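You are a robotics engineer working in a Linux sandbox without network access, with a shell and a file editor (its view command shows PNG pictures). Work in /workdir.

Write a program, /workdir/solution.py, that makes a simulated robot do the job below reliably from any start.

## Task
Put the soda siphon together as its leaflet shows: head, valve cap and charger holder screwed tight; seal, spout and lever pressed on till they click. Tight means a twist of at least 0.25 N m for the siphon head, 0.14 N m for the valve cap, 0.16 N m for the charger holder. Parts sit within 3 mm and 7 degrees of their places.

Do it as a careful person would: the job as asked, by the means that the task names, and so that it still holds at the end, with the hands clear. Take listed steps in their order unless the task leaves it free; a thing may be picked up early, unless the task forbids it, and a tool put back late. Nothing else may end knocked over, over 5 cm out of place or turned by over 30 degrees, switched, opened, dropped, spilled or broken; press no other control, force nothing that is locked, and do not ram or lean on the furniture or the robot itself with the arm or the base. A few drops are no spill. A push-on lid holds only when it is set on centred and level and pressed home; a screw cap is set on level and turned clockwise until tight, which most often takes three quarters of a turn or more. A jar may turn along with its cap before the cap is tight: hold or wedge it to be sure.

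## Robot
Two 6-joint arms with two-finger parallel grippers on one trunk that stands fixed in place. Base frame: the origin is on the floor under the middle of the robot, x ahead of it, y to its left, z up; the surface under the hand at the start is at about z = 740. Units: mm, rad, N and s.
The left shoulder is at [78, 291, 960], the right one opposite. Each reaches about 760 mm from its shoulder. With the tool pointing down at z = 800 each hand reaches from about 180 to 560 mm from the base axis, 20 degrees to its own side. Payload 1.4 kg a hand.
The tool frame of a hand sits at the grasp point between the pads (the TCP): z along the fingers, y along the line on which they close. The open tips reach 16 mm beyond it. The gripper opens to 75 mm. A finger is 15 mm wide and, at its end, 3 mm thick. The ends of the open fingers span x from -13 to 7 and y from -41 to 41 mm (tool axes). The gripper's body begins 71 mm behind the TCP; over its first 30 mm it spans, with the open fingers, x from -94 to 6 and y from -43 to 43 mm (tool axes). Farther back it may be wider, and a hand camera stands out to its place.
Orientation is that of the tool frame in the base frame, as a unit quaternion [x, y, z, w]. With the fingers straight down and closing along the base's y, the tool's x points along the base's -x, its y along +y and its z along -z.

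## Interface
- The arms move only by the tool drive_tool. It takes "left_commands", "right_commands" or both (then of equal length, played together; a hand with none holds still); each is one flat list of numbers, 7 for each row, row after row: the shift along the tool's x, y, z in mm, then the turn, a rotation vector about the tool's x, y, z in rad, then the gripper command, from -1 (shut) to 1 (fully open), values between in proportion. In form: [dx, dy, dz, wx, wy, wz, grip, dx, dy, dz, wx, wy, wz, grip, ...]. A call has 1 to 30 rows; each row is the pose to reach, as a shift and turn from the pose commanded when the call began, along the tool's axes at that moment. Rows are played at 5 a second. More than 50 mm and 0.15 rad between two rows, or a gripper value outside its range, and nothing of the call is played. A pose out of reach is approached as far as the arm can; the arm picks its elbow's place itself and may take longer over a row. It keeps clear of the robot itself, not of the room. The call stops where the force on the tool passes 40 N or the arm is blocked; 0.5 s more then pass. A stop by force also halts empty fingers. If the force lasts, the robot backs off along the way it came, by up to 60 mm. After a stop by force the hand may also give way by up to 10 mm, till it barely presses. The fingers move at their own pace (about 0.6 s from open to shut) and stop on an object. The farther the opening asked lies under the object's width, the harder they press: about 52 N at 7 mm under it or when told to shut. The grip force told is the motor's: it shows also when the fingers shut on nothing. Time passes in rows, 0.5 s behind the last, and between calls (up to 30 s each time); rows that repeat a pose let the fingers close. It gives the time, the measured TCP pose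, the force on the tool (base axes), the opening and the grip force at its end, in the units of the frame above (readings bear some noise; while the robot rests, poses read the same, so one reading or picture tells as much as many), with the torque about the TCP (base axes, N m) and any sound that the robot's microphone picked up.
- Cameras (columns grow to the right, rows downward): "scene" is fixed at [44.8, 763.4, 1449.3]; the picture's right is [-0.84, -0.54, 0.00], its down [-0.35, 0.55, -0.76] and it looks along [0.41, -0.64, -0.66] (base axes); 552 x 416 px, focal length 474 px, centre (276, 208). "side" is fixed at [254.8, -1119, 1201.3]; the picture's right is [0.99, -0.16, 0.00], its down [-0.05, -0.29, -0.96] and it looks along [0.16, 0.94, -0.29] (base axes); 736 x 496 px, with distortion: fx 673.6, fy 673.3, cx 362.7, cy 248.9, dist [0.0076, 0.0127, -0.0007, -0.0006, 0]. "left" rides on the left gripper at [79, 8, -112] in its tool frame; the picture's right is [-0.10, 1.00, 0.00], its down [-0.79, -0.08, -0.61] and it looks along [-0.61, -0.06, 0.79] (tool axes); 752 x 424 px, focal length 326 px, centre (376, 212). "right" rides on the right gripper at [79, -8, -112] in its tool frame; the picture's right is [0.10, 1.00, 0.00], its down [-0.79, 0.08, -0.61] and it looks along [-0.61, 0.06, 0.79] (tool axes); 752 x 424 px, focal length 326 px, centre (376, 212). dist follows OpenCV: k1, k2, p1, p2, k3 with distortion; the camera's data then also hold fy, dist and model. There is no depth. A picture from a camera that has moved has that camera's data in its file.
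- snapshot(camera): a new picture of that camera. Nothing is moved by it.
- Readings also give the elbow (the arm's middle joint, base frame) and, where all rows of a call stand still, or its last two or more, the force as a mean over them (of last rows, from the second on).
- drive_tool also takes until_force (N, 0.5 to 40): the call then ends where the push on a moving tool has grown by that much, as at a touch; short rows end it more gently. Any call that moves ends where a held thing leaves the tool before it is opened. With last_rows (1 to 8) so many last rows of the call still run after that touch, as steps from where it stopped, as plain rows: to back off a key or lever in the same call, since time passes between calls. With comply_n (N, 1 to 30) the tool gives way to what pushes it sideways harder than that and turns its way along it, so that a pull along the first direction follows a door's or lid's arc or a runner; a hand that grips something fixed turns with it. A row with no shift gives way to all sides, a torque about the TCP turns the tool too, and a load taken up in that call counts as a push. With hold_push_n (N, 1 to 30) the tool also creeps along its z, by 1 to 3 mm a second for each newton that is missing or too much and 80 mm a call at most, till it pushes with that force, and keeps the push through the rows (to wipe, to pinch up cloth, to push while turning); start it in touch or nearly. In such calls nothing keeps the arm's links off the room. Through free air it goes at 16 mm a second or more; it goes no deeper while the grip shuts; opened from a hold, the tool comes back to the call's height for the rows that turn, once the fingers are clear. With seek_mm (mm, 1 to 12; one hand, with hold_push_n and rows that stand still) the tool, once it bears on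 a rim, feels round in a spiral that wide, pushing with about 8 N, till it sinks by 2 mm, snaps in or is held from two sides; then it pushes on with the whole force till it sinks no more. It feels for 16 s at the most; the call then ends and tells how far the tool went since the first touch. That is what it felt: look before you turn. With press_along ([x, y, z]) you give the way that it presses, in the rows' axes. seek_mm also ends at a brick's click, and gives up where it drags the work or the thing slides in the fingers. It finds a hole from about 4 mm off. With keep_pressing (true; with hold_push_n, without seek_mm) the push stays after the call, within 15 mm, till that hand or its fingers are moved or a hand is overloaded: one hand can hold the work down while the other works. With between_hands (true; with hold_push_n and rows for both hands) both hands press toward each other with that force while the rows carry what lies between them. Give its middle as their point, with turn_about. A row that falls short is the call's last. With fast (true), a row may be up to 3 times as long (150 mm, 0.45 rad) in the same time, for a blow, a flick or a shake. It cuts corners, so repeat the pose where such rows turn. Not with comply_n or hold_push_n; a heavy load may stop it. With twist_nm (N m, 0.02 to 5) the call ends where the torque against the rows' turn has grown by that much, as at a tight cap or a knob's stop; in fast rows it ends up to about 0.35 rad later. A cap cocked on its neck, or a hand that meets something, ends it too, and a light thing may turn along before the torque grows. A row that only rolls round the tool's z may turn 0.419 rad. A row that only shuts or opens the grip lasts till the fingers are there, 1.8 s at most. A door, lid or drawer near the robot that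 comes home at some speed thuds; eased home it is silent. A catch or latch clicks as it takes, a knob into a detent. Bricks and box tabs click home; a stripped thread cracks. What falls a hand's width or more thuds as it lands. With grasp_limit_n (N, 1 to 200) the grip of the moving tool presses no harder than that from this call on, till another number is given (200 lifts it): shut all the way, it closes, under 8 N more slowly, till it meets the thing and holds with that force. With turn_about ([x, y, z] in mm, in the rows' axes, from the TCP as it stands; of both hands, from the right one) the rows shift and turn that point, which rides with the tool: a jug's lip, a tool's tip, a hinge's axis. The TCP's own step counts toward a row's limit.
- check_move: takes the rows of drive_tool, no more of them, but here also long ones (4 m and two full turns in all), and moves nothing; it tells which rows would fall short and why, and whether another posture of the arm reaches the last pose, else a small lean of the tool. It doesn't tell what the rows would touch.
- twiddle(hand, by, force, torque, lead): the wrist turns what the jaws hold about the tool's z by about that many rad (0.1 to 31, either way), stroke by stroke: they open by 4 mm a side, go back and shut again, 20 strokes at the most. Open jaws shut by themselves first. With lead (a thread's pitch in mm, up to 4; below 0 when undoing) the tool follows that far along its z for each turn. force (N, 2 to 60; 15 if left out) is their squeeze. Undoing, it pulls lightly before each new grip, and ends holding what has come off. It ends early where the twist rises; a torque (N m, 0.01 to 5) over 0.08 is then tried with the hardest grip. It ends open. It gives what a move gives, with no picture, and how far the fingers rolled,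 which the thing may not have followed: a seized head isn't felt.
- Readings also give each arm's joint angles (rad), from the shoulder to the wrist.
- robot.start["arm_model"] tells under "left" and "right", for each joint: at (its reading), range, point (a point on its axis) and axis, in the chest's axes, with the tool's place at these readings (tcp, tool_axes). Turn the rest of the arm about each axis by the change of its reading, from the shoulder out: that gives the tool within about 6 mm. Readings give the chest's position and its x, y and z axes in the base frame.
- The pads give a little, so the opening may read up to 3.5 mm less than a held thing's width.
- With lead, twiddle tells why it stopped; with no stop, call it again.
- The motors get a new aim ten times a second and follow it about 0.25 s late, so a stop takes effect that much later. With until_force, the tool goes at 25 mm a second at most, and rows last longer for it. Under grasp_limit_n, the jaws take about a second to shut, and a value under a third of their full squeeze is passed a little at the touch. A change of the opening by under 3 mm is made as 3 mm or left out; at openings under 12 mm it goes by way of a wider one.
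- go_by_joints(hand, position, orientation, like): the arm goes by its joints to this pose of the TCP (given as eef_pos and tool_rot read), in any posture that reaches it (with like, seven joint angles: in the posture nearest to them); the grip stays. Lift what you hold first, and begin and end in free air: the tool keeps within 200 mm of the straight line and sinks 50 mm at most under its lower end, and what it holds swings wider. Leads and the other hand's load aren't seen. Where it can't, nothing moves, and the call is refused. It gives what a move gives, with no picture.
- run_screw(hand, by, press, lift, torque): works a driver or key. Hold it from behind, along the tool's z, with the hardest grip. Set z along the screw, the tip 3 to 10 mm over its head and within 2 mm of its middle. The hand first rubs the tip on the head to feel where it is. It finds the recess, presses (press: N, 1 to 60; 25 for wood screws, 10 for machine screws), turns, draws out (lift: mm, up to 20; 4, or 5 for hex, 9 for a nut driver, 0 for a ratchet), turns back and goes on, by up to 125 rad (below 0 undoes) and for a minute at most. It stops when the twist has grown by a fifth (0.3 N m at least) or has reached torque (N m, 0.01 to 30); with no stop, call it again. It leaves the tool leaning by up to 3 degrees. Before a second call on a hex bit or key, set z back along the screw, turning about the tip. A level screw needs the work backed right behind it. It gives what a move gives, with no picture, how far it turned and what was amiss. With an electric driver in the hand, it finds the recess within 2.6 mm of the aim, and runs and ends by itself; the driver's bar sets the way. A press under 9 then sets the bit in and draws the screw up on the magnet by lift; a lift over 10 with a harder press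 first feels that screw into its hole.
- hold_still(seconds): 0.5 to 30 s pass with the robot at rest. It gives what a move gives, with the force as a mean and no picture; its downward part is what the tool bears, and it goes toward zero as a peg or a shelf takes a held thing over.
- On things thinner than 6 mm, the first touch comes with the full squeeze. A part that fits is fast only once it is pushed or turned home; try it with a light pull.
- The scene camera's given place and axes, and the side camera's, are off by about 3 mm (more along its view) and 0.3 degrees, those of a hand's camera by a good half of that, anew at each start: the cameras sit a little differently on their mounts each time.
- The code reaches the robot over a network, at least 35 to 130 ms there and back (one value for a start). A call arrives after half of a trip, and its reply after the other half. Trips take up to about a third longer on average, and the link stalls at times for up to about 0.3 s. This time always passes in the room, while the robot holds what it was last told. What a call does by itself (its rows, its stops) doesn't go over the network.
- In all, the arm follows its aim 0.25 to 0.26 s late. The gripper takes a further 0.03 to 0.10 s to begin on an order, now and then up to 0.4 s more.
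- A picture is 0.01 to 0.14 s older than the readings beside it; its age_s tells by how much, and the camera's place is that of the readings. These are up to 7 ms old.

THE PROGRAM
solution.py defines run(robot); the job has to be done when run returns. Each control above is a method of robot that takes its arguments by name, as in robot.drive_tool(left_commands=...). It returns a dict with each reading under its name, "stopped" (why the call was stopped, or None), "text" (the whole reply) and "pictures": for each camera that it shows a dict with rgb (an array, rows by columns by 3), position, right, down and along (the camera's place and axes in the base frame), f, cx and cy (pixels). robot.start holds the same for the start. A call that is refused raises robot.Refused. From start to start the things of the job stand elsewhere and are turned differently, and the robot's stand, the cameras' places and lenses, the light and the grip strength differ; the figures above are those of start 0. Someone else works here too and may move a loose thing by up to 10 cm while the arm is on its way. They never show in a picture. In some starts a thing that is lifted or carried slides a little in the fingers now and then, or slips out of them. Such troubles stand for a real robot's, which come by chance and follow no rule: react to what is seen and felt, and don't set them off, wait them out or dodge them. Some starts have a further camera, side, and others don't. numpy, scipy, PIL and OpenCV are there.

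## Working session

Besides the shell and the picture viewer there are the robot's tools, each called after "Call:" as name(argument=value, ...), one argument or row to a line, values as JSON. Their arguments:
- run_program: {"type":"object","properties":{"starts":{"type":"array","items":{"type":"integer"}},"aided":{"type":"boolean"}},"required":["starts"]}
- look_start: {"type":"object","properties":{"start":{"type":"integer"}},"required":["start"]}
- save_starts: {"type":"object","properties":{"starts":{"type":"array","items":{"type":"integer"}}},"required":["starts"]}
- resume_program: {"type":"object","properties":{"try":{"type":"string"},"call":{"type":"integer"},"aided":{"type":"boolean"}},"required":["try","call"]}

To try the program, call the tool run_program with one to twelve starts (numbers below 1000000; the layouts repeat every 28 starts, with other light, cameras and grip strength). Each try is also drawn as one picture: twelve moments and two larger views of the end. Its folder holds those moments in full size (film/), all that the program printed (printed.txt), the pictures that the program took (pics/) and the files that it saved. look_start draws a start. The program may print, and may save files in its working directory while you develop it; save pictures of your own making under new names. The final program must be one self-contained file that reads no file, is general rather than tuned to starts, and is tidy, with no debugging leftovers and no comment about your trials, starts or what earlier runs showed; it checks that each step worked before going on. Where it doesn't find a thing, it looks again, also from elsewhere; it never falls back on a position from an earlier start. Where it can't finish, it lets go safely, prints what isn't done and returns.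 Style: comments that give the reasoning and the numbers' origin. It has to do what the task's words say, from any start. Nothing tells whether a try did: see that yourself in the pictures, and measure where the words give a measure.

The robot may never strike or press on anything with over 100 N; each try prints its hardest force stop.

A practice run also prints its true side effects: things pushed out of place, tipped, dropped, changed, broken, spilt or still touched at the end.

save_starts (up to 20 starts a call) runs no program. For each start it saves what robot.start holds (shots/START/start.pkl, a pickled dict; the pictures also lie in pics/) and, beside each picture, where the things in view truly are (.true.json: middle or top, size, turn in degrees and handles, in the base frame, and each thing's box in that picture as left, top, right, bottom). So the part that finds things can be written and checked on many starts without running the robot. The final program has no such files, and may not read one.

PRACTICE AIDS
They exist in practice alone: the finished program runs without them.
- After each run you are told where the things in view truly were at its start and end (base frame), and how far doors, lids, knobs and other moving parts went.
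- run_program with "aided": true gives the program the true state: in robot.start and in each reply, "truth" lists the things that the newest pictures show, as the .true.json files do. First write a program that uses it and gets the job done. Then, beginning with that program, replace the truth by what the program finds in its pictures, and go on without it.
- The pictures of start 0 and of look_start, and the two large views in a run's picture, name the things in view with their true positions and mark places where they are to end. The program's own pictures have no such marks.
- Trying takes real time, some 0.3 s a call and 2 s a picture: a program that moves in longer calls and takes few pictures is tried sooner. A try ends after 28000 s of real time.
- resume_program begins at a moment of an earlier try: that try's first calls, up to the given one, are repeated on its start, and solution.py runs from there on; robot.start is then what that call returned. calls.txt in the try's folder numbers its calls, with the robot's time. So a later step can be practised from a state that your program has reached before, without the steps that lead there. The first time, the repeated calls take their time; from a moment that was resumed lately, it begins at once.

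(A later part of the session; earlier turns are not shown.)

```bash
cd /workdir && cat tools/fake.py && cat tools/t_dry.py && cat src/z_debug.py
```

```text
# a kinematic stand-in for planning tests: perfect arms, things where the truth says
exec(open('/workdir/tools/lib.py').read())
from truth import truth
def world(s,cls=None):
    class F(cls or Job):
        def is_table(self,spot,r): return True
    self=F.__new__(F); Sight.__init__(self); self.grip=dict.fromkeys(SIDE,OPEN); self.floor=TABLE; self.held=dict.fromkeys(SIDE); self.album=[]; self.setbacks=0; self.chance=np.random.default_rng(0); self.clicked=False; self.seated=set(); self.presumed=set(); self.set_on=set(); self.done=[]; self.wound=self.firm=0; self.strayed=set()
    for h in SIDE: T=aimed(h,*PARKED); self.note(h,T,joints(h,T))
    t=truth(s); self.vacant=PLACES[...,0]>200
    for m in list(SH)+['block','leaflet']:
        tt=t.get(SH.get(m,{'block':'draining block'}.get(m,m)))
        if not tt: continue
        x,y=tt['centre'][:2]; a=tt['yaw']; tilt=RESTS[m][0]
        if m=='leaflet': self.add(m,None,shift(x,y,TABLE)@turn('z',a+90)@shift(x=-67),np.zeros((6,6))); continue
        if m=='spout': tilt,a=RESTS[m][1],a+177
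        if m=='lever': tilt=RESTS[m][1]
        if m in('sleeve','charger') and tt['tilt']>45: tilt=RESTS[m][1]
        self.add(m,None,resting(m,tilt,x,y,a),np.zeros((6,6)))
    return self
def load(cp,cls=None):
    import glob
    run,tag=cp.split('/'); n,d=pickle.load(open(sorted(glob.glob(f'/workdir/runs/{run}*/cp_{tag}.pkl'))[0],'rb'))
    self=world(0,cls); self.__dict__.update(d); self.vacant=d.get('top',self.vacant); self.held={h:g and Hold(**g) for h,g in self.held.items()}; return self
def why(w,name):
    rooms,kinds=w.rooms(),families(name)
    here,seat=OnTable(w,rooms,name,w.pose(name),kinds),OnSeat(w,rooms,name,w.seat(name),kinds)
    print(name,len(kinds),'families')
    for r,h in enumerate(SIDE):
        for k,f in enumerate(kinds):
            if np.isfinite(here.rough[r,k]+seat.rough[r,k]): print(h,k,f.hold.frame[:3,3],'lean',round(angle(f.poses[0][:3,2],-UP)),'c',round(f.cost,1),'low',seat.low[seat.starts[k]].round(1),'rough',here.rough[r,k].round(1),seat.rough[r,k].round(1),'best',round(here.best(h,k)[0],1),round(seat.best(h,k)[0],1))
def replies(run):
    import glob
    f=open(glob.glob(f'/workdir/runs/{run}*/calls.pkl')[0],'rb'); out={}
    try:
        while True: n,k,kw,r=pickle.load(f); out[n]=r
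    except EOFError: return out
def picture(w,run,n):
    "the picture of call n, developed by the belief w"
    import glob
    d=glob.glob(f'/workdir/runs/{run}*')[0]; R=replies(run); w.take(R[max(k for k in R if k<n)]); hand=pickle.load(open(f'{d}/o{n:04d}.pkl','rb'))[0]
    return w.develop(hand,dict(rgb=np.array(Image.open(f'{d}/r{n:04d}.png').convert('RGB')),f=326.2,cx=376,cy=212))
def draw(w,pic,names=None,k=1):
    w.recall(pic); im=cv2.resize(pic.rgb,None,fx=k,fy=k,interpolation=cv2.INTER_CUBIC)
    for m in names or w.things():
        for u in Outline(pic,SHAPES[m],w.pose(m),w.bodies(m)).uv*k+(k-1)/2: cv2.circle(im,(int(u[0]*16),int(u[1]*16)),10,(255,0,255),-1,cv2.LINE_AA,4)
    return im[::-1,::-1]
def verbose(w):
    m0=w.match
    def match(p,name,slack=0.):
        f,H=m0(p,name,slack); print('  match',p.hand,name,slack,'n',len(f.outline),'shown %.2f edges %.2f col %.2f off2 %.1f'%(f.outline.shown,f.edges,f.colour,f.off@f.off),f.good,gap(w.pose(name),f.T)*(1,1,1,57,57,57)); return f,H
    w.match=match
def staged(s,upto,spot=None):
    "layout s with the bottle moved and all parts before upto fitted"
    w=world(s); r=w.rooms(); k=families('bottle'); here=OnTable(w,r,'bottle',w.pose('bottle'),k)
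    for spot in [spot] if spot else itertools.islice(w.free_spots('bottle'),4):
        if transfer(here,OnTable(w,r,'bottle',shift(*spot,TABLE),k)): w.local['bottle']=shift(*spot,TABLE); break
    for m in SEATS:
        if m==upto: break
        w.add(m,SEATS[m].parent,SEATS[m].T,np.zeros((6,6))); w.seated.add(m); w.done.append(m)
    return w
# dry run of the whole job with perfect arms and no pictures: finds exceptions, missing plans and routes
exec(open('/workdir/tools/fake.py').read())
import traceback
EDGE={0:230,1:280,2:280,4:320,5:220,6:270,7:310,9:270,10:270,11:370,12:270,15:220,16:220,17:220}
class Fake:
    class Refused(Exception): pass
    def __init__(s,w): s.w=w; s.T={h:w.read[h] for h in SIDE}; s.g=dict.fromkeys(SIDE,75.); s.t=0; s.n=0; s.width=0; s.turned=0; s.catch=0; s.cmd=dict(s.T); s.push=False
    def drive_tool(s,**kw):
        h='left' if 'left_commands' in kw else 'right'; rows=np.reshape(kw[h+'_commands'],(-1,7)); s.n+=1; s.t+=len(rows)/5+.7; stop=None; text=''
        assert len(rows)<=30; P=[pose()]+[pose(r[:3],rot(r[3:6])) for r in rows]
        for a,b in zip(P,P[1:]):
            d=gap(a,b)
            if np.linalg.norm(d[:3])>50 or np.linalg.norm(d[3:])>.15: raise s.Refused(f'row too long {d}')
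        if not(s.w.force[h].any() or s.push): 
            for p in P:
                if leeway(joints(h,s.T[h]@p))<-.05: print('   beyond limits',joints(h,s.T[h]@p)); break
        if not s.push: s.T[h]=s.T[h]@P[-1]
        want=(rows[-1,6]+1)*37.5; s.g[h]=want if want>1 else s.width-1
        if 'twist_nm' in kw:
            s.turned+=1
        r=dict(stopped=stop,text=text,time_s=s.t,heard='snap' if s.push and s.w.force[h][2]<-15 else '')
        for k in SIDE:
            r.update({k+'_eef_pos':s.T[k][:3,3],k+'_tool_rot':Rotation.from_matrix(s.T[k][:3,:3]).as_quat(),k+'_joint angles':np.insert(joints(k,s.T[k]),2,0),k+'_gripper_width':s.g[k],k+'_ft_force':np.zeros(3),k+'_ft_torque':np.array([0,0,.7])})
        return r
class Dry(Job):
    def look(s,hands,*wanted): s.robot.n+=len(hands); return dict.fromkeys(wanted,True)
    def snap(s,h): s.robot.n+=1
    def see(s,p,wanted,others=True): return dict.fromkeys(wanted,True)
    def squeeze(s,name,hand,width,force): s.robot.width=width; super().squeeze(name,hand,width,force)
    def bear(s,h,f):
        s.robot.push=True; r=super().bear(h,f); s.robot.push=False; return r
    def lower(s,name,goal,aside):
        s.robot.catch+=1
        if s.robot.catch<=CATCH: super().lower(name,SEATS[name].entry,aside); return False
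        s.robot.catch=0; return super().lower(name,goal,aside)
    def pick(s,m,g): s.out.append(f'{m[:3]} {g.hand[0]}{g.cost:.1f}/{angle(g.T[:3,2],-UP):.0f}'); super().pick(m,g)
    def turn_siphon(s,d): s.out.append(f'turn{d}'); super().turn_siphon(d)
    def fetch(s,m):
        try: super().fetch(m)
        except Trouble as e:
            pickle.dump((0,{k:v for k,v in s.__dict__.items() if k not in('robot','last','chance','held')}),open(f'/tmp/fetch{n}{m}.pkl','wb')); raise
    def seek(s,m): s.strayed.discard(m)
    def draw_in(s,m): s.out.append('DRAW'); super().draw_in(m)
    def low_way(s,h,g,k):
        p=super().low_way(h,g,k); s.out.append('low '+(str([int((T@s.local['bottle'])[2,3]-TABLE) for T in p[::3]]).replace(' ','') if p else 'NONE')); return p
    def find_swing(s,*a): pass
    def recover(s): s.strayed.clear()
    def view(s,*a):
        v=super().view(*a)
        if not v: s.out.append('NOVIEW')
        return v
    def screw(s,m):
        s.robot.turned=0; super().screw(m)
    def tighten(s,h,mid,tq,d):
        m=[m for m in THREADS if m in s.seated and m not in s.done][0]; t,most=super().tighten(h,mid,tq+(s.wound<1080),d); s.out.append(f'w{s.wound:.0f}+{t:.0f}')
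        return t,most*(s.wound>=1080)
_route=Room.route
def route(s,a,b,m):
    try: return _route(s,a,b,m)
    except Trouble:
        print('   route',s.hand,[x.name for x in traceback.extract_stack()][-6:-2],a,b,'clear',round(s.clearance_at(a),1),round(s.clearance_at(b),1),'out',outreach(a).round(),outreach(b).round(),chain(s.hand,a)[0][:3,3],chain(s.hand,b)[0][:3,3])
        w=s.sight; pickle.dump((0,{k:v for k,v in w.__dict__.items() if k not in('robot','last','chance','held')}|dict(held=dict.fromkeys(SIDE),ab=(s.hand,a,b))),open(f'/tmp/route{n}.pkl','wb')); raise
Room.route=route
CATCH=int(sys.argv[1])
import glob
for n in sys.argv[2:]:
    if n.isdigit():
        n=int(n); w=world(n,Dry)
        for h in SIDE: w.errors[h][:]=0
        near=min(w.pose(m)[0,3] for m in w.things()); w.vacant=PLACES[...,0]>EDGE.get(n,max(near-70,200))
    else:
        w=load(n+'/'+sorted(glob.glob(f'/workdir/runs/{n}/cp_*_move_bottle_.pkl'),key=len)[0].split('cp_')[1][:-4],Dry); w.wound=w.firm=0
    t0=time.time(); w.out=[]; w.force={h:np.zeros(3) for h in SIDE}; w.robot=Fake(w); TRIES=4
    try:
        w.attempt(w.move_bottle); w.out[-1:]=[f'{x}>{w.pose("bottle")[:2,3].round()}' for x in w.out[-1:]]
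        for m in SEATS:
            w.clicked=False
            try:
                if m not in w.parent: raise Trouble('?')
                w.attempt(w.mount,m)
            except Trouble as e:
                w.out.append(m.upper()+' FAILED'); w.add(m,SEATS[m].parent,SEATS[m].T,np.zeros((6,6))); w.seated.add(m); w.done.append(m); w.held=dict.fromkeys(SIDE); w.strayed.clear()
        w.attempt(w.finish)
    except Exception: traceback.print_exc()
    print(n,' | '.join(w.out),f'cpu {time.time()-t0:.0f} robot {w.robot.t:.0f} calls {w.robot.n}',flush=True)


# ======================= development harness (not part of the final program) =======================
import pickle, time, base64, zlib, traceback
from PIL import Image
np.set_printoptions(precision=2, suppress=True, linewidth=220)
TRUE = {'bottle':'siphon bottle','collar':'neck collar','sleeve':'level sleeve','riser':'riser tube','gasket':'neck gasket','head':'siphon head','piston':'valve piston','spring':'valve spring','cap':'valve cap','spout':'siphon spout','seal':'inlet seal','charger':'gas charger','holder':'charger holder','lever':'siphon lever'}
LOG = open('log.txt', 'w', buffering=1) if 'OFFLINE' not in globals() else None
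CALLS = LOG and open('calls.pkl', 'wb')
def log(*a):
    if LOG: print(*a, file=LOG)

class Spy:
    def __init__(s, robot, n=0): s.r, s.n, s.start, s.Refused, s.truth = robot, n, robot.start, robot.Refused, {}
    def __getattr__(s, k):
        f = getattr(s.r, k)
        def call(**kw):
            s.n += 1; r = f(**kw)
            if r.get('time_s', 0) > 6000: raise SystemError('time cap')
            for t in r.get('truth') or []: s.truth[t['name']] = t
            if k != 'snapshot' and 'time_s' in r:
                h = kw.get('hand') or ('left' if 'left_commands' in kw else 'right'); c = kw.get(h + '_commands', [])
                pickle.dump((s.n, k, kw, {a: b for a, b in r.items() if a not in ('pictures', 'truth')}), CALLS); CALLS.flush()
                extra = [l for l in r['text'].split('\n') if l and not l.startswith(('left_', 'right_', 'time_s', 'chest', 'left joints allow', 'right joints allow'))]
                log(f"  #{s.n} {r['time_s']:.1f} {k[:5]} {h[0]} n{len(c)//7}", np.array(c[-7:]), {a: b for a, b in kw.items() if 'commands' not in a} or '', '->', r[h + '_eef_pos'], 'F', r[h + '_ft_force'], 'M', r[h + '_ft_torque'], 'w', r[h + '_gripper_width'], r[h + '_gripper_force'], extra or '')
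            return r
        return call

_see = Sight.see
def see(self, picture, names, others=True):
    before = {n: (self.pose(n), self.spread(n, self.recall(picture))) for n in self.things()}; T0 = picture.T
    seen = _see(self, picture, names, others)
    if LOG and others:
        n = getattr(picture, 'n', self.robot.n); self.recall(picture); im = cv2.resize(picture.rgb, None, fx=2, fy=2, interpolation=cv2.INTER_CUBIC)
        for name in self.things():
            o = Outline(picture, SHAPES[name], self.pose(name), self.bodies(name))
            for u in o.uv * 2 + 0.5: cv2.circle(im, (int(u[0] * 16), int(u[1] * 16)), 8, {True: (0, 255, 0), False: (255, 0, 255), None: (0, 200, 255)}[seen.get(name)], -1, cv2.LINE_AA, 4)
        Image.fromarray(picture.rgb).save(f'r{n:04d}.png'); Image.fromarray(im[::-1, ::-1]).save(f'o{n:04d}.jpg', quality=85)
        held = [m for m in self.things() if self.parent[m] in SIDE]
        log(f'  #{n} look {picture.hand[0]}', 'seen', ' '.join(m.upper() if m in names else m[:3] for m in seen if seen[m]), '| MISSED' * (not all(seen.values())), *[m.upper() if m in names else m[:3] for m in seen if not seen[m]],
            *[f'| {m} rel {offs(self, m)} sd {np.sqrt(np.diag(self.spread(m, SEATS[m].parent))) * (1, 1, 1, 57, 57, 57)}' for m in held if m in SEATS])
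        pickle.dump((picture.hand, picture.T, {m: self.pose(m) for m in self.things()}, {h: (self.pose(h), self.opening[h]) for h in SIDE}, seen, T0, before, np.median(self.whites[picture.hand], axis=0)), open(f'o{n:04d}.pkl', 'wb'))
    return seen
Sight.see = see
_snap = Arms.snap
def snap(self, hand):
    p = _snap(self, hand); p.n = self.robot.n; return p
Arms.snap = snap

def offs(self, m):
    D = inv(pose(self.seat(m)[:3, 3])) @ self.pose(m)
    return np.r_[D[:3, 3], np.degrees(D[:2, 2])]

def tr(self, *names):
    return {n: (t['centre'], t['foot_top_z'], t['tilt'], t['yaw']) for n in names if (t := self.robot.truth.get(TRUE[n]))}

def checkpoint(self, tag):
    d = {k: v for k, v in self.__dict__.items() if k not in ('robot', 'last', 'album', 'latest', 'chance')}
    d['held'] = {h: g and g.__dict__ for h, g in self.held.items()}
    pickle.dump((self.robot.n, d), open(f'cp_{tag}.pkl', 'wb')); log('CHECKPOINT', tag, self.robot.n)

def start(robot, cls):
    if 'RESUME' in globals():
        n, d = pickle.loads(zlib.decompress(base64.b64decode(RESUME[min(RESUME, key=lambda t: abs(t - robot.start['time_s']))]))); self = cls(Spy(robot, n)); self.__dict__.update(d); self.take(robot.start)
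        self.held = {h: g and Hold(**g) for h, g in self.held.items()}
        return self
    return cls(Spy(robot))

def brief(f):
    def run(robot):
        try: f(robot)
        except Exception as e:
            log(traceback.format_exc()); print('EXC', repr(e), [f'{x.name}:{x.lineno}' for x in traceback.extract_tb(e.__traceback__)][-4:])
    return run

_lower = Fitter.lower
def lower(self, name, goal, aside):
    o = offs(self, name); ok = _lower(self, name, goal, aside); log('PECK', name, ok, 'aim', np.array(aside)[:2], 'from', o, 'to', offs(self, name)); return ok
Fitter.lower = lower

def traced(cls, name, tag=False):
    f = getattr(cls, name)
    def g(self, *a, **k):
        if tag and LOG: checkpoint(self, f'{self.robot.n}_{name}_{a[0] if a else ""}')
        log('>>', name, *[x for x in a if isinstance(x, (str, int, float, np.integer))]); t = time.time()
        try: r = f(self, *a, **k)
        except Trouble as e: log('!!', name, e); raise
        if name in ('tighten', 'push', 'sits'): log('<<', name, r, self.clicked)
        if name in ('release', 'screw', 'press'): log('<<', name, a[0], offs(self, a[0]).round(1), 'yaw', round(heading((inv(self.seat(a[0])) @ self.pose(a[0]))[:3, 0]), 1), tr(self, a[0], 'head'))
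        return r
    setattr(cls, name, g)
for _n in 'draw_in watch survey inspect seek pick set_down carry sits turn_siphon tighten straighten push orient back_off recover release'.split(): traced(Job, _n)
for _n in 'mount insert screw press move_bottle'.split(): traced(Job, _n, True)
```

```bash
cd /workdir && export OPENBLAS_NUM_THREADS=1 && (timeout 560 python tools/t_dry.py 0 051_start2976 051_start2969 > /tmp/dryA.txt 2>&1 &) ; (timeout 560 python tools/t_dry.py 0 048_start2943 049_start2941 > /tmp/dryB.txt 2>&1 &) ; cat src/a_geometry.py src/b_parts.py
```

```text
import contextlib
import functools
import itertools
import math
from dataclasses import dataclass

import cv2
import numpy as np
from scipy.ndimage import maximum_filter1d, uniform_filter1d
from scipy.sparse.csgraph import dijkstra
from scipy.spatial import ConvexHull, cKDTree
from scipy.spatial.transform import Rotation


# ---------------------------------------------------------------------------
# Poses: 4 x 4 matrices, in mm
# ---------------------------------------------------------------------------

UP = np.array([0.0, 0.0, 1.0])
TABLE = 740.0  # height of the table, from the task


def unit(v):
    return v / np.linalg.norm(v, axis=-1, keepdims=True)


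def rot(vector):
    """Rotation matrix of a rotation vector."""
    return cv2.Rodrigues(np.asarray(vector, float))[0]


def rotvec(R):
    return cv2.Rodrigues(np.ascontiguousarray(R[:3, :3]))[0].ravel()


def pose(p=(0, 0, 0), R=None):
    T = np.eye(4)
    T[:3, 3] = p
    if R is not None:
        T[:3, :3] = R[:3, :3]
    return T


def turn(axis, degrees):
    """A turn about the x, y or z axis, as a pose."""
    c, s = math.cos(math.radians(degrees)), math.sin(math.radians(degrees))
    i, j = {"x": (1, 2), "y": (2, 0), "z": (0, 1)}[axis]
    T = np.eye(4)
    T[i, i], T[i, j], T[j, i], T[j, j] = c, -s, s, c
    return T


@functools.cache
def spins(step):
    return np.array([turn("z", degrees) for degrees in range(0, 360, step)])


def shift(x=0.0, y=0.0, z=0.0):
    return pose((x, y, z))


def inv(T):
    return pose(-T[:3, :3].T @ T[:3, 3], T[:3, :3].T)


def apply(T, points):
    return np.asarray(points, float) @ T[:3, :3].T + T[:3, 3]


def nudge(T, d):
    """T shifted by d[:3] and turned about its own origin by d[3:], in the outer axes."""
    return pose(T[:3, 3] + d[:3], rot(d[3:]) @ T[:3, :3])


def gap(A, B):
    """The six numbers d for which nudge(A, d) is B."""
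    return np.r_[B[:3, 3] - A[:3, 3], rotvec(B[:3, :3] @ A[:3, :3].T)]


def adjoint(T):
    """Carries a twist (shift, turn) given in the frame T to one about the outer origin."""
    (x, y, z), R = T[:3, 3], T[:3, :3]
    A = np.zeros((6, 6))
    A[:3, :3] = A[3:, 3:] = R
    A[:3, 3:] = np.array([[0, -z, y], [z, 0, -x], [-y, x, 0]]) @ R
    return A


def moved(T, twist):
    """T moved by a twist given in its own frame."""
    return T @ pose(twist[:3], rot(twist[3:]))


def blend(A, B, share):
    return nudge(A, gap(A, B) * share)


def angle(u, v):
    """Degrees between two directions."""
    return math.degrees(math.atan2(np.linalg.norm(np.cross(u, v)), np.dot(u, v)))


def swing(u, v):
    """The least rotation that takes direction u to direction v."""
    axis = np.cross(u, v)
    if np.linalg.norm(axis) < 1e-9:
        axis = np.cross(u, (0.6, 0.8, 0.0) if abs(u[2]) > 0.5 else UP)
    return rot(unit(axis) * math.radians(angle(u, v)))


def heading(v):
    return math.degrees(math.atan2(v[1], v[0]))


def wrap(degrees):
    return (degrees + 180) % 360 - 180


# ---------------------------------------------------------------------------
# Shapes: unions of turned profiles and convex blocks
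# ---------------------------------------------------------------------------

class Lathe:
    """A profile of (radius, height) corners turned about an axis; it runs from below, outward, up."""

    def __init__(self, colour, profile, at=(0, 0, 0), axis=UP, creases=True):
        self.colour, self.profile = colour, np.array(profile, float)
        self.frame = pose(at, swing(UP, unit(np.array(axis, float))))
        self.size = math.hypot(2 * self.profile[:, 0].max(), np.ptp(self.profile[:, 1]))
        step = np.diff(self.profile, axis=0)
        slope = np.arctan2(step[:, 1], step[:, 0])
        bend = np.abs(wrap(np.degrees(slope - np.roll(slope, 1))))
        # Corners that bend by under 50 degrees are shaded smoothly and show only in the outline.
        self.rings = [(*c, step[i - 1], step[i], creases and bend[i] > 50)
                      for i, c in enumerate(self.profile[:-1]) if c[0] > 0]

    def cast(self, eye, rays):
        """Distance along each ray to the first of the cone faces."""
        eye = (eye - self.frame[:3, 3]) @ self.frame[:3, :3]
        rays = rays @ self.frame[:3, :3]
        (r0, z0), (dr, dz) = self.profile[:-1].T, np.diff(self.profile, axis=0).T
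        oo, od, rise = eye[:2] @ eye[:2], (rays[:, :2] @ eye[:2])[:, None], rays[:, 2:]
        dd = 1 - rise ** 2
        a, b = dz * r0 + dr * (eye[2] - z0), dr * rise
        best = np.full(len(rays), np.inf)
        with np.errstate(invalid="ignore", divide="ignore"):
            root = np.abs(dz) * np.sqrt(dz ** 2 * (od ** 2 - dd * oo) + dd * a * a - 2 * a * b * od + b * b * oo)
            for sign in (-1, 1):
                t = (a * b - dz ** 2 * od + sign * root) / (dz ** 2 * dd - b * b)
                r, z = np.sqrt(oo + t * (2 * od + t * dd)) - r0, eye[2] + t * rise - z0
                along = (r * dr + z * dz) / (dr ** 2 + dz ** 2)
                hit = (t > 0) & (along >= 0) & (along <= 1) & (np.abs(r * dz - z * dr) < 0.01)
                best = np.minimum(best, np.where(hit, t, np.inf).min(axis=1))
        return best

    def edges(self, eye, step):
        """Points and tangents of the rings and of the outline as seen from the eye."""
        eye = (eye - self.frame[:3, 3]) @ self.frame[:3, :3]
        found = [np.zeros((6, 0))]
        for r, z, before, after, crease in self.rings:
            count = min(max(int(2 * np.pi * r / step), 8), 72)
            a = np.arange(count) * (2 * np.pi / count)
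            c, s = np.cos(a), np.sin(a)
            out, up = eye[0] * c + eye[1] * s - r, eye[2] - z
            outline = (before[1] * out - before[0] * up) * (after[1] * out - after[0] * up) < 0
            found.append(np.array([r * c, r * s, 0 * a + z, -s, c, 0 * a])[:, outline | crease])
        for (r0, z0), (dr, dz) in zip(self.profile, np.diff(self.profile, axis=0)):
            reach, a, length = dz * math.hypot(eye[0], eye[1]), dz * r0 + dr * (eye[2] - z0), math.hypot(dr, dz)
            if reach > abs(a):
                count = min(max(int(length / step), 1), 40)
                share = (np.arange(count) + 0.5) / count
                for sign in (-1, 1):
                    at = math.atan2(eye[1], eye[0]) + sign * math.acos(a / reach)
                    c, s, r, one = math.cos(at), math.sin(at), r0 + share * dr, np.full(count, 1 / length)
                    found.append(np.array([r * c, r * s, z0 + share * dz, dr * c * one, dr * s * one, dz * one]))
        found = np.hstack(found).T
        return apply(self.frame, found[:, :3]), found[:, 3:] @ self.frame[:3, :3].T

    def skin(self, step):
        """Points all over the surface, at most a step apart."""
        points = []
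        for a, b in zip(self.profile, self.profile[1:]):
            for r, z in np.linspace(a, b, int(np.linalg.norm(b - a) / step) + 1, endpoint=False):
                at = np.linspace(0, 2 * np.pi, int(2 * np.pi * r / step) + 3, endpoint=False)
                points.append(np.c_[r * np.cos(at), r * np.sin(at), 0 * at + z])
        return apply(self.frame, np.vstack(points))


class Block:
    """The convex hull of some corners."""

    def __init__(self, colour, corners):
        hull = ConvexHull(np.array(corners, float))
        self.colour, self.corners, self.facets = colour, hull.points, hull.simplices
        self.planes, self.size = np.unique(hull.equations.round(5), axis=0), np.linalg.norm(np.ptp(hull.points, axis=0))
        sides = [(hull.points[np.delete(facet, k)], hull.equations[[i, j]])
                 for i, facet in enumerate(hull.simplices) for k, j in enumerate(hull.neighbors[i])
                 if i < j and hull.equations[i, :3] @ hull.equations[j, :3] < 0.9999]
        self.ends, self.faces = (np.array(column) for column in zip(*sides))

    def cast(self, eye, rays):
        facing = rays @ self.planes[:, :3].T
        with np.errstate(invalid="ignore", divide="ignore"):
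            t = -(self.planes @ np.r_[eye, 1]) / facing
        enter, leave = np.where(facing < 0, t, 0).max(axis=1), np.where(facing >= 0, t, np.inf).min(axis=1)
        return np.where((enter > 0) & (enter <= leave), enter, np.inf)

    def edges(self, eye, step):
        outline = (self.faces[..., :3] @ eye + self.faces[..., 3]).prod(axis=1) < 0
        sharp = self.faces[..., :3].prod(axis=1).sum(axis=1) < 0.6
        starts, ways = self.ends[:, 0], self.ends[:, 1] - self.ends[:, 0]
        counts = np.minimum(np.linalg.norm(ways, axis=1) / step, 40).astype(int) * (outline | sharp)
        side = np.repeat(np.arange(len(counts)), counts)
        share = (np.arange(len(side)) - (np.cumsum(counts) - counts)[side] + 0.5) / counts[side]
        return starts[side] + share[:, None] * ways[side], unit(ways[side])

    def skin(self, step):
        points = []
        for a, b, c in self.corners[self.facets]:
            n = int(max(np.linalg.norm(b - a), np.linalg.norm(c - a), np.linalg.norm(c - b)) / step) + 1
            i, j = np.triu_indices(n + 1)
            points.append(a + i[:, None] / n * (b - a) + (n - j)[:, None] / n * (c - a))
        return np.vstack(points)


def box(colour, x, y, z):
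    return Block(colour, [(a, b, c) for a in x for b in y for c in z])


def ring(colour, inner, outer, low, high, at=(0, 0, 0)):
    return Lathe(colour, [(inner, low), (outer, low), (outer, high), (inner, high)] + [(inner, low)] * int(inner > 0), at)


def thinned(points, step):
    """One point of each cell of a grid."""
    return points[np.unique(np.floor(points / step), axis=0, return_index=True)[1]]


class Shape:
    def __init__(self, *solids, step=5.0):
        self.solids = solids
        points = np.vstack([s.skin(step) for s in solids])
        self.skin = np.vstack([thinned(points, step * 0.7), thinned(points[ConvexHull(points).vertices], step * 0.4)])
        self.middle = (points.min(axis=0) + points.max(axis=0)) / 2
        self.radius = np.linalg.norm(self.skin - self.middle, axis=1).max() + 1

    def cast(self, T, eye, rays):
        """For rays from the eye to this shape at pose T: the distance to it, and its colour there."""
        eye, rays = (eye - T[:3, 3]) @ T[:3, :3], rays @ T[:3, :3]
        depth, colour = np.full(len(rays), np.inf), np.zeros(len(rays), int)
        to = self.middle - eye
        near = np.flatnonzero(to @ to - np.maximum(rays @ to, 0) ** 2 < self.radius ** 2)
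        if len(near):
            t = np.array([s.cast(eye, rays[near]) for s in self.solids])
            depth[near] = t.min(axis=0)
            colour[near] = np.array([s.colour for s in self.solids])[t.argmin(axis=0)] * np.isfinite(depth[near])
        return depth, colour

    def edges(self, T, eye, step):
        """Edge points and tangents in the shape's own frame, hidden ones included; sparser on large solids."""
        found = [s.edges((eye - T[:3, 3]) @ T[:3, :3], max(step, s.size / 36)) for s in self.solids]
        return np.vstack([p for p, _ in found]), np.vstack([t for _, t in found])


class Assembly:
    """Several (shape, pose) bodies that show in a picture as one shape."""

    def __init__(self, bodies):
        self.bodies, self.solids = bodies, [solid for shape, _ in bodies for solid in shape.solids]
        self.middle = np.mean([apply(at, shape.middle) for shape, at in bodies], axis=0)
        self.radius = max(shape.radius for shape, _ in bodies)

    def cast(self, T, eye, rays):
        return cast([(shape, T @ at) for shape, at in self.bodies], eye, rays)

    def edges(self, T, eye, step):
        found = [(at, *shape.edges(T @ at, eye, step)) for shape, at in self.bodies]
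        return np.vstack([apply(at, p) for at, p, _ in found]), np.vstack([t @ at[:3, :3].T for at, _, t in found])


def cast(bodies, eye, rays):
    """Distance and colour of the nearest of some (shape, pose) bodies along each ray."""
    depth, colour = np.full(len(rays), np.inf), np.zeros(len(rays), int)
    for shape, T in bodies:
        d, c = shape.cast(T, eye, rays)
        colour = np.where(d < depth, c, colour)
        depth = np.minimum(d, depth)
    return depth, colour


# ---------------------------------------------------------------------------
# The parts. Each is drawn upright as it is fitted, its origin at the middle of its lower end.
# Sizes (mm) were measured by fitting these outlines to close pictures from several sides.
# ---------------------------------------------------------------------------

NOTHING, BLUE, RED, ORANGE, YELLOW, BRASS, GREEN, BLACK, WHITE, SLATE, METAL, THREAD, WOOD, PAPER, ROBOT = range(15)


def tube(colour, radius, a, b):
    """A round rod from a to b."""
    length = math.dist(a, b)
    return Lathe(colour, [(0, 0), (radius, 0), (radius, length), (0, length)], a, np.subtract(b, a), creases=False)


def head_arm(degrees, length, half_width, rounding):
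    """One of the three flat arms of the head, with rounded corners at its end."""
    plan = [(10, half_width)] + [(length - rounding * (1 - math.cos(a)), half_width - rounding * (1 - math.sin(a)))
                                 for a in np.radians([0, 30, 60, 90])]
    corners = [(x, side * y, z) for x, y in plan for side in (-1, 1) for z in (29.2, 39.95)]
    return Block(GREEN, apply(turn("z", degrees), corners))


def head_pin(at):
    return Lathe(BRASS, [(0, 40), (3.8, 40), (3.8, 49.6), (2.9, 51.4), (0, 51.4)], at)


INLET, SPOUT_PIN, LEVER_PIN = (51.4, 0, 0), (-37.7, 0, 0), (0, 32.6, 0)
SPOUT_PATH = [(x, 0, z) for x, z in ((0, 19.2), (0, 24.9), (2.3, 29.3), (7.5, 31.4), (25.8, 31.4), (31.4, 28.5), (46, 5.4))]

SHAPES = {
    "bottle": Shape(ring(BLACK, 0, 44.6, 0, 17),
                    Lathe(METAL, [(0, 1), (44, 1), *[(17 + 27 * math.cos(a), 119.5 + 38.3 * math.sin(a))
                                                     for a in np.radians(range(0, 91, 15))], (0, 157.8)], creases=False),
                    ring(METAL, 12.9, 17.6, 157.8, 171), ring(THREAD, 12.9, 17.7, 171, 185), step=7),
    "collar": Shape(ring(BLUE, 18.5, 28, 0, 9)),
    "sleeve": Shape(Lathe(WHITE, [(8.7, 0), (12.3, 0), (12.3, 56), (17.4, 56), (17.4, 59.1), (8.7, 59.1), (8.7, 0)])),
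    "riser": Shape(Lathe(YELLOW, [(0, 0), (4, 0), (4, 157.5), (8.4, 172.3), (15.8, 172.3), (15.8, 175.4), (4.9, 175.4),
                                  (4.7, 178.3), (3.3, 180), (0, 180)])),
    "gasket": Shape(ring(RED, 5.7, 17, 0, 5.9)),
    "head": Shape(Lathe(GREEN, [(0, 26), (18.5, 26), (18.5, 0), (23.2, 0), (23.2, 40), (0, 40)]),
                  ring(BRASS, 6.7, 11.2, 40, 62), ring(BRASS, 9.9, 13.3, 40, 49.2, INLET),
                  head_pin(SPOUT_PIN), head_pin(LEVER_PIN),
                  head_arm(0, 64.1, 14.1, 7), head_arm(180, 48.3, 11.3, 5), head_arm(90, 42.1, 8.5, 6), step=4),
    "piston": Shape(Lathe(BRASS, [(0, 0), (6.3, 0), (6.3, 6.7), (2.4, 6.7), (2.4, 33), (1.8, 35.6), (0, 35.6)]), step=3),
    "spring": Shape(ring(METAL, 4.4, 5.6, 0, 12.8), step=3),
    "cap": Shape(Lathe(BLACK, [(12, 0), (16, 0), (16, 15), (3.3, 15), (3.3, 12.5), (12, 12.5), (12, 0)]), step=4),
    "spout": Shape(Lathe(METAL, [(0, 14), (4, 14), (4, 0), (7.7, 0), (7.7, 19.2), (0, 19.2)]),
                   *[tube(METAL, 4.9, a, b) for a, b in zip(SPOUT_PATH, SPOUT_PATH[1:])], step=4),
    "seal": Shape(ring(ORANGE, 4.3, 9.5, 0, 9.7), step=3),
    "charger": Shape(Lathe(SLATE, [(0, 0), (4.2, 0), (4.2, 9.8), (8.9, 18), (8.9, 55.6), (7.4, 61), (4.4, 64),
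                                   (0, 64)]), step=4),
    "holder": Shape(Lathe(GREEN, [(0, 69), (11.2, 68.9), (11.2, 12), (14.2, 11.9), (14.2, 0), (17.3, 0), (17.3, 12.3),
                                  (14.8, 12.4), (14.8, 68), (10, 73), (0, 73)])),
    "lever": Shape(Lathe(BLACK, [(0, 14), (4, 14), (4, 0), (7.9, 0), (7.9, 44), (0, 44)]),
                   Block(BLACK, [(x, side * w, z) for x, w in ((0, 7), (73, 10.3), (77, 6.2))
                                 for side in (-1, 1) for z in (37.4, 43.8)]), step=4),
    # Not parts, but in the way: the draining block, and the A3 leaflet that leans back by 27 degrees.
    "block": Shape(box(WOOD, (-90, 90), (-28, 28), (0, 38)), step=8),
    "leaflet": Shape(Block(PAPER, [(x + d, y, z) for x, z in ((0, 0), (134, 265)) for d in (0, 2) for y in (-210, 210)]),
                     step=14),
}

ROUND = set(SHAPES) - {"head", "spout", "lever", "block", "leaflet"}

# How each may rest on the table, by its turn about its x axis; the usual way first. The odd angles
# are those of a part lying on its wide end and its narrow one.
RESTS = {name: [turn("x", tilt) for tilt in tilts] for name, tilts in {
    "bottle": [0], "collar": [0], "sleeve": [0, 84.8, 180], "riser": [86], "gasket": [0], "head": [0],
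    "piston": [0, 98.4], "spring": [0, 90], "cap": [0, 90, 180], "spout": [92, -92], "seal": [0, 90],
    "charger": [0, 90], "holder": [92.6, 0], "lever": [90, -90], "block": [0], "leaflet": [0]}.items()}
# A head that has fallen may lie on any of these faces of its hull.
RESTS["head"] += [turn("x", tilt) @ turn("z", spin) for tilt, spin in (
    (90, -9), (61, -153), (66, 143), (36, -110), (123, -156), (147, 139), (153, -153), (180, 0))]

# The rests in which a part may be set down on its way: it stays put, and can be taken up again.
SETTLED = {name: rests[name == "charger":1 if name in ("spring", "seal") else 2] for name, rests in RESTS.items()}


def usual(name, T):
    """Whether a thing rests the way it nearly always does."""
    return abs(T[2, 2] - RESTS[name][0][2, 2]) < 0.15


def bearings(rest, step, spins):
    """The ways to point a thing in a rest. One will do for a thing that stands on an axis about which it spins."""
    return range(0, 360, 360 if spins and abs(rest[2, 2]) > 0.99 else step)


def lowest(name, T):
    return apply(T, SHAPES[name].skin)[:, 2].min()


def highest(name, T):
    return apply(T, SHAPES[name].skin)[:, 2].max()


def resting(name, rest, x, y, degrees):
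    """The pose of a thing on the table with its middle over (x, y)."""
    T = turn("z", degrees) @ rest
    middle = apply(T, SHAPES[name].middle)
    return shift(x - middle[0], y - middle[1], TABLE - lowest(name, T)) @ T
```

```bash
cd /workdir && cat src/g_motion.py
```

```text
# ---------------------------------------------------------------------------
# Keeping clear of things, and moving
# ---------------------------------------------------------------------------

class Trouble(Exception):
    """A step didn't go as it should. The caller makes things safe and tries again."""


class Lost(Trouble):
    """A thing can't be found."""


class NoWay(Trouble):
    """An arm can't get to where it should, and hasn't set out."""


BALL = unit(Shape(box(ROBOT, (-1, 1), (-1, 1), (-1, 1)), step=0.6).skin)
LEVERS = np.array([750, 700, 500, 300, 230, 150])  # the most that a point of the hand moves per rad of each joint
NEAR, FAR = 14.0, 50.0  # clearance beyond this doesn't matter to a hand at work, and to one on its way
PARKED = (300, 430, 1030, 30, 14)


def aimed(hand, x, y, z, yaw, lean):
    """A tool pose of the left hand, or its mirror image for the right one."""
    return shift(x, SIDE[hand] * y, z) @ turn("z", SIDE[hand] * yaw) @ turn("y", -lean) @ DOWN


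@functools.cache
def hand_points(hand, opening, coarse):
    """Points over a hand and the margin that each needs: none at the fingertips, 6 mm from the palm back."""
    points = np.vstack([apply(T, shape.skin) for shape, T in gripper(hand, pose(), opening)])
    tips = points[:, 2] > -25
    points = np.vstack([thinned(points[tips], 6 if coarse else 2.5), thinned(points[~tips], 14 if coarse else 10)])
    return points, np.interp(points[:, 2], (-70, -15), (6, 0))


class Room:
    """All that one arm and its load have to keep clear of, as a cloud of points. The other may yet sink by drop."""

    def __init__(self, sight, hand, *but, drop=0):
        self.sight, self.hand, other = sight, hand, OTHER[hand]
        names = [name for name in sight.things() if name not in but]
        clouds = {name: apply(sight.pose(name), SHAPES[name].skin) for name in names}
        load = [clouds.pop(name) for name in names if sight.root(name) == hand]
        self.load = thinned(apply(inv(sight.pose(hand)), np.vstack(load)), 5) if load else np.zeros((0, 3))
        if other not in but:
            arm = np.vstack([apply(sight.pose(other), hand_points(other, round(sight.opening[other]), False)[0])]
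                            + [middle + radius * BALL for middle, radius in zip(*limbs(other, sight.q[other]))]
                            + [clouds.pop(name) for name in names if sight.root(name) == other])
            clouds[other] = np.vstack([arm - sunk * UP for sunk in np.linspace(0, drop, math.ceil(drop / 15) + 1)])
        self.tree = cKDTree(np.vstack([TRUNK.skin, *clouds.values()]))

    def clearance(self, T, q, opening, travelling=False):
        """The least distance to anything. The table and the load count only for a travelling arm."""
        (points, margins), (middles, radii) = hand_points(self.hand, round(opening), travelling), limbs(self.hand, q)
        if travelling:
            points, margins = np.vstack([points, self.load]), np.r_[margins, np.zeros(len(self.load))]
        points = apply(T, points)
        above, far = min(points[:, 2].min(), (middles[:, 2] - radii).min()) - self.sight.floor, FAR if travelling else NEAR
        gaps = [far, (self.tree.query(points, distance_upper_bound=far + 6)[0] - margins).min(),
                (self.tree.query(middles)[0] - radii).min(), above / 2 if travelling else far * (above > 0.7)]
        if points[:, 0].min() < 220 + far:
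            # The robot goes by its readings, and keeps some 20 mm between its trunk and the hand as if that were open.
            read = apply(chain(self.hand, q)[0], hand_points(self.hand, OPEN, True)[0])
            gaps.append(TRUNK_TREE.query(read, distance_upper_bound=far + 20)[0].min() - 20)
        return min(gaps)

    def clearance_at(self, q):
        T = self.sight.corrected(self.hand, chain(self.hand, q)[0], error_terms(self.hand, q))
        return self.clearance(T, q, self.sight.opening[self.hand], True)

    def route(self, start, end, margins):
        """Joint angles to pass through on a short way that keeps clear, less only near its ends.

        It is sought once for each of the margins, among ever more postures.
        """
        ends = [(q, self.clearance_at(q) - 1.5) for q in (start, end)]
        inmost = min(100, outreach(start) - 10, outreach(end) - 10)

        def slack(q):
            needed = min(margin, *[spare + margin / 400 * np.abs(q - at) @ LEVERS for at, spare in ends])
            return min(self.clearance_at(q) - needed, outreach(q) - inmost)

        def passable(a, b):
            if any(slack(a + (b - a) * share) < 0 for share in (0.15, 0.5, 0.85, 0.05, 0.3, 0.7)):
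                return False
            way, length = 0, np.abs(b - a) @ LEVERS + 1e-6
            while way < length:
                spare = slack(a + (b - a) * way / length)
                if spare < 0:
                    return False
                way += spare + 8
            return True

        nodes, fresh, chance = [start, end], [joints(self.hand, aimed(self.hand, *PARKED))], self.sight.chance
        for q, up, back in itertools.product((start, end), (0, 60, 140), (0, 30, 70)):
            fresh.append(joints(self.hand, shift(z=up) @ chain(self.hand, q)[0] @ shift(z=-back)))
        known = {}
        for margin in margins:
            # The wrist's joints may meet their stops 0.1 rad before their readings do.
            nodes += [q for q in np.clip(fresh, JOINT_LOW + 0.14, JOINT_HIGH - 0.14)
                      if q[2] > FOREARM_BEND + 0.15 and chain(self.hand, q)[0][0, 3] > 170 and slack(q) > 0]
            cost = np.linalg.norm((np.array(nodes)[:, None] - nodes) * LEVERS, axis=2) + 80
            while True:
                total, before = dijkstra(cost, indices=1, return_predecessors=True)
                if np.isinf(total[0]):
                    break
                path = [0]
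                while path[-1] != 1:
                    path.append(before[path[-1]])
                # The first and the last leg are the likeliest to be barred.
                legs = list(zip(path, path[1:]))
                for i, j in [legs[0], legs[-1][::-1], *legs[1:-1]]:
                    key = (min(i, j), max(i, j), margin)
                    if key not in known:
                        known[key] = passable(nodes[i], nodes[j])
                    if not known[key]:
                        cost[i, j] = cost[j, i] = np.inf
                        break
                else:
                    return [nodes[i] for i in path]
            fresh = [start + (end - start) * share + chance.normal(0, 0.2 if share in (0, 1) else 0.4, 6)
                     for share in (*[0, 1] * 10, *chance.random(15))]
        raise NoWay(f"there is no clear way for the {self.hand} arm")


class Arms(Sight):
    """Moves the hands to where they are truly wanted, as far as the arms' errors are known."""

    def __init__(self, robot):
        super().__init__()
        self.robot, self.grip, self.chance = robot, dict.fromkeys(SIDE, OPEN), np.random.default_rng(0)
        self.force = {hand: np.zeros(3) for hand in SIDE}  # what each hand is made to push with
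        self.floor = TABLE + 185  # till the table has been seen, the bottle may stand anywhere
        self.clicked = False
        self.take(robot.start)

    def take(self, reply):
        self.last = reply
        self.clicked |= any(sound in reply.get("heard", "") for sound in ("snap", "click"))
        for hand in SIDE:
            T = pose(reply[hand + "_eef_pos"], Rotation.from_quat(reply[hand + "_tool_rot"]).as_matrix())
            self.note(hand, T, np.delete(reply[hand + "_joint angles"], 2))
            self.opening[hand] = reply[hand + "_gripper_width"]
        return reply

    def snap(self, hand):
        return self.develop(hand, self.robot.snapshot(camera=hand)["pictures"][hand])

    def play(self, hand, readings, force=None, **options):
        """Sends the tool through poses as it reads them, and changes its push to a force on the way.

        The poses count from the present reading, so a sag or a push stays.
        """
        forces = np.linspace(self.force[hand], self.force[hand] if force is None else force, len(readings) + 1)
        sent, *goals = [leading(hand, T, push) for T, push in zip([self.read[hand], *readings], forces)]
        grip = 2 * self.grip[hand] / OPEN - 1
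        rows = [float(value) for T in inv(sent) @ goals for value in (*T[:3, 3], *rotvec(T), grip)]
        reply = self.take(self.robot.drive_tool(**{hand + "_commands": rows}, **options))
        # After a stop the robot commands the pose that it reads, which ends any push.
        self.force[hand] = forces[-1] * (not reply["stopped"])
        return reply

    def bear(self, hand, force):
        """Pushes with a force on what the hand touches or holds."""
        return self.play(hand, [self.read[hand]] * (2 + int(np.linalg.norm(force - self.force[hand]) / 3)), force)

    def follow(self, hand, way, pace):
        """Follows a way (from 0..1 to a reading) at so many mm a row, easing in and out; nothing may stop it."""
        marks = [way(share) for share in np.linspace(0, 1, 9)]
        steps = np.array([gap(a, b) for a, b in zip(marks, marks[1:])]).reshape(-1, 2, 3)
        count = int(8 * (np.linalg.norm(steps, axis=2) / (pace, 0.0028 * pace)).max() * np.pi / 2) + 1
        shares = np.r_[(1 - np.cos(np.linspace(0, np.pi, count + 1))) / 2, 1]
        for rows in np.array_split(np.arange(1, len(shares)), len(shares) // 24 + 1):
            poses = np.array([way(share) for share in shares[rows[0] - 1:rows[-1] + 1]])
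            reply = self.play(hand, poses[1:])
            if reply["stopped"]:
                raise Trouble(f"the {hand} arm was stopped")
            if np.linalg.norm(gap(self.read[hand], poses[-1])[:3]) > 25:
                # The soft wrist may be held back by centimetres without a stop; the rows are then taken back.
                if "out of reach" not in reply["text"]:
                    self.play(hand, self.read[hand] @ inv(poses[-1]) @ poses[-2::-1])
                raise Trouble(f"the {hand} arm was held back")

    def spare(self, hand, T):
        """The arm's leeway with the tool truly at a pose."""
        return leeway(joints(hand, self.reading_for(hand, T)))

    def slide(self, hand, goal, pace=20.0):
        """Moves the tool along a straight line."""
        start = self.pose(hand)
        if min(self.spare(hand, blend(start, goal, share)) for share in (0.5, 1)) < -0.05:
            raise NoWay(f"the {hand} arm can't reach where it should")
        self.follow(hand, lambda share: self.reading_for(hand, blend(start, goal, share)), pace)

    def thread(self, hand, poses, pace):
        """Moves the tool through poses that lie close together."""
        marks = np.cumsum([0] + [np.linalg.norm(gap(a, b)[:3]) + 0.1 for a, b in zip(poses, poses[1:])])

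        def way(share):
            index, rest = divmod(min(np.interp(share, marks / marks[-1], range(len(poses))), len(poses) - 1.001), 1)
            return self.reading_for(hand, blend(poses[int(index)], poses[int(index) + 1], rest))

        self.follow(hand, way, pace)

    def withdraw(self, hand, far):
        """Draws the tool straight back, as much of the way as the arm can."""
        goals = [self.pose(hand) @ shift(z=-back) for back in np.linspace(0, far, 8)]
        self.slide(hand, goals[np.cumprod([self.spare(hand, T) > -0.015 for T in goals[1:]]).sum()])

    def step(self, hand, way, pace=3.0, **options):
        """Shifts the tool from where it was last sent, without turning it."""
        count = min(int(np.linalg.norm(way) / pace) + 1, 28)
        shares = [*np.arange(1, count + 1) / count, 1]
        return self.play(hand, [pose(share * np.array(way)) @ self.read[hand] for share in shares], **options)

    def spin(self, hand, middle, degrees, **options):
        """Turns the tool clockwise about an upright axis; tells how far it went."""
        start = self.pose(hand)
        self.play(hand, [self.reading_for(hand, pose(middle) @ turn("z", -a) @ pose(-middle) @ start)
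                         for a in np.linspace(0, degrees, int(abs(degrees) / 6) + 2)[1:]], **options)
        return -math.degrees(gap(start, self.pose(hand))[5])

    def settle(self, hand, goal, within):
        """Brings the fingertips near their goal, unless something holds them back; tells how far off they stay.

        A joint that reverses makes the tool land up to 5 mm off. So each correction is made on a short way back,
        and the tool always arrives from the same side, which leaves some 0.4 mm to chance.
        """
        for tries in range(5):
            miss = apply(goal, (0, 0, 12)) - apply(self.pose(hand), (0, 0, 12))
            if np.linalg.norm(miss * (1, 1, 0.6)) < within or tries == 4 or (tries > 1 and np.linalg.norm(miss) > 3):
                return np.linalg.norm(miss)
            self.play(hand, [pose(0.8 * miss) @ self.read[hand] @ shift(z=-back) for back in (5, 5, 2.5, 0, 0)])

    def travel(self, hand, goal, opening=None, margins=(20, 20, 20, 13, 13, 13, 9, 9)):
        """Takes the tool to a goal by a way that is clear, and sets the fingers at whichever end there is room."""
        end, room = joints(hand, self.reading_for(hand, goal)), Room(self, hand)
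        if leeway(end) < -0.02:
            raise NoWay(f"the {hand} arm can't reach where it should")
        here, behind = (room.clearance_at(joints(hand, self.read[hand] @ shift(z=-back))) for back in (0, 35))
        if not len(room.load) and here < 8 and behind > here + 3:
            self.withdraw(hand, 35)
        if opening and opening != self.grip[hand] and room.clearance(self.pose(hand), self.q[hand], opening, True) > 8:
            self.fingers(hand, opening)
        for b in room.route(joints(hand, self.read[hand]), end, margins)[1:]:
            a = joints(hand, self.read[hand])
            self.follow(hand, lambda share: chain(hand, a + (b - a) * share)[0], 40.0)
        if opening and opening != self.grip[hand]:
            self.fingers(hand, opening)

    def fingers(self, hand, opening, **options):
        self.grip[hand] = min(opening, OPEN)
        self.play(hand, [self.read[hand]] * 3, **options)
```

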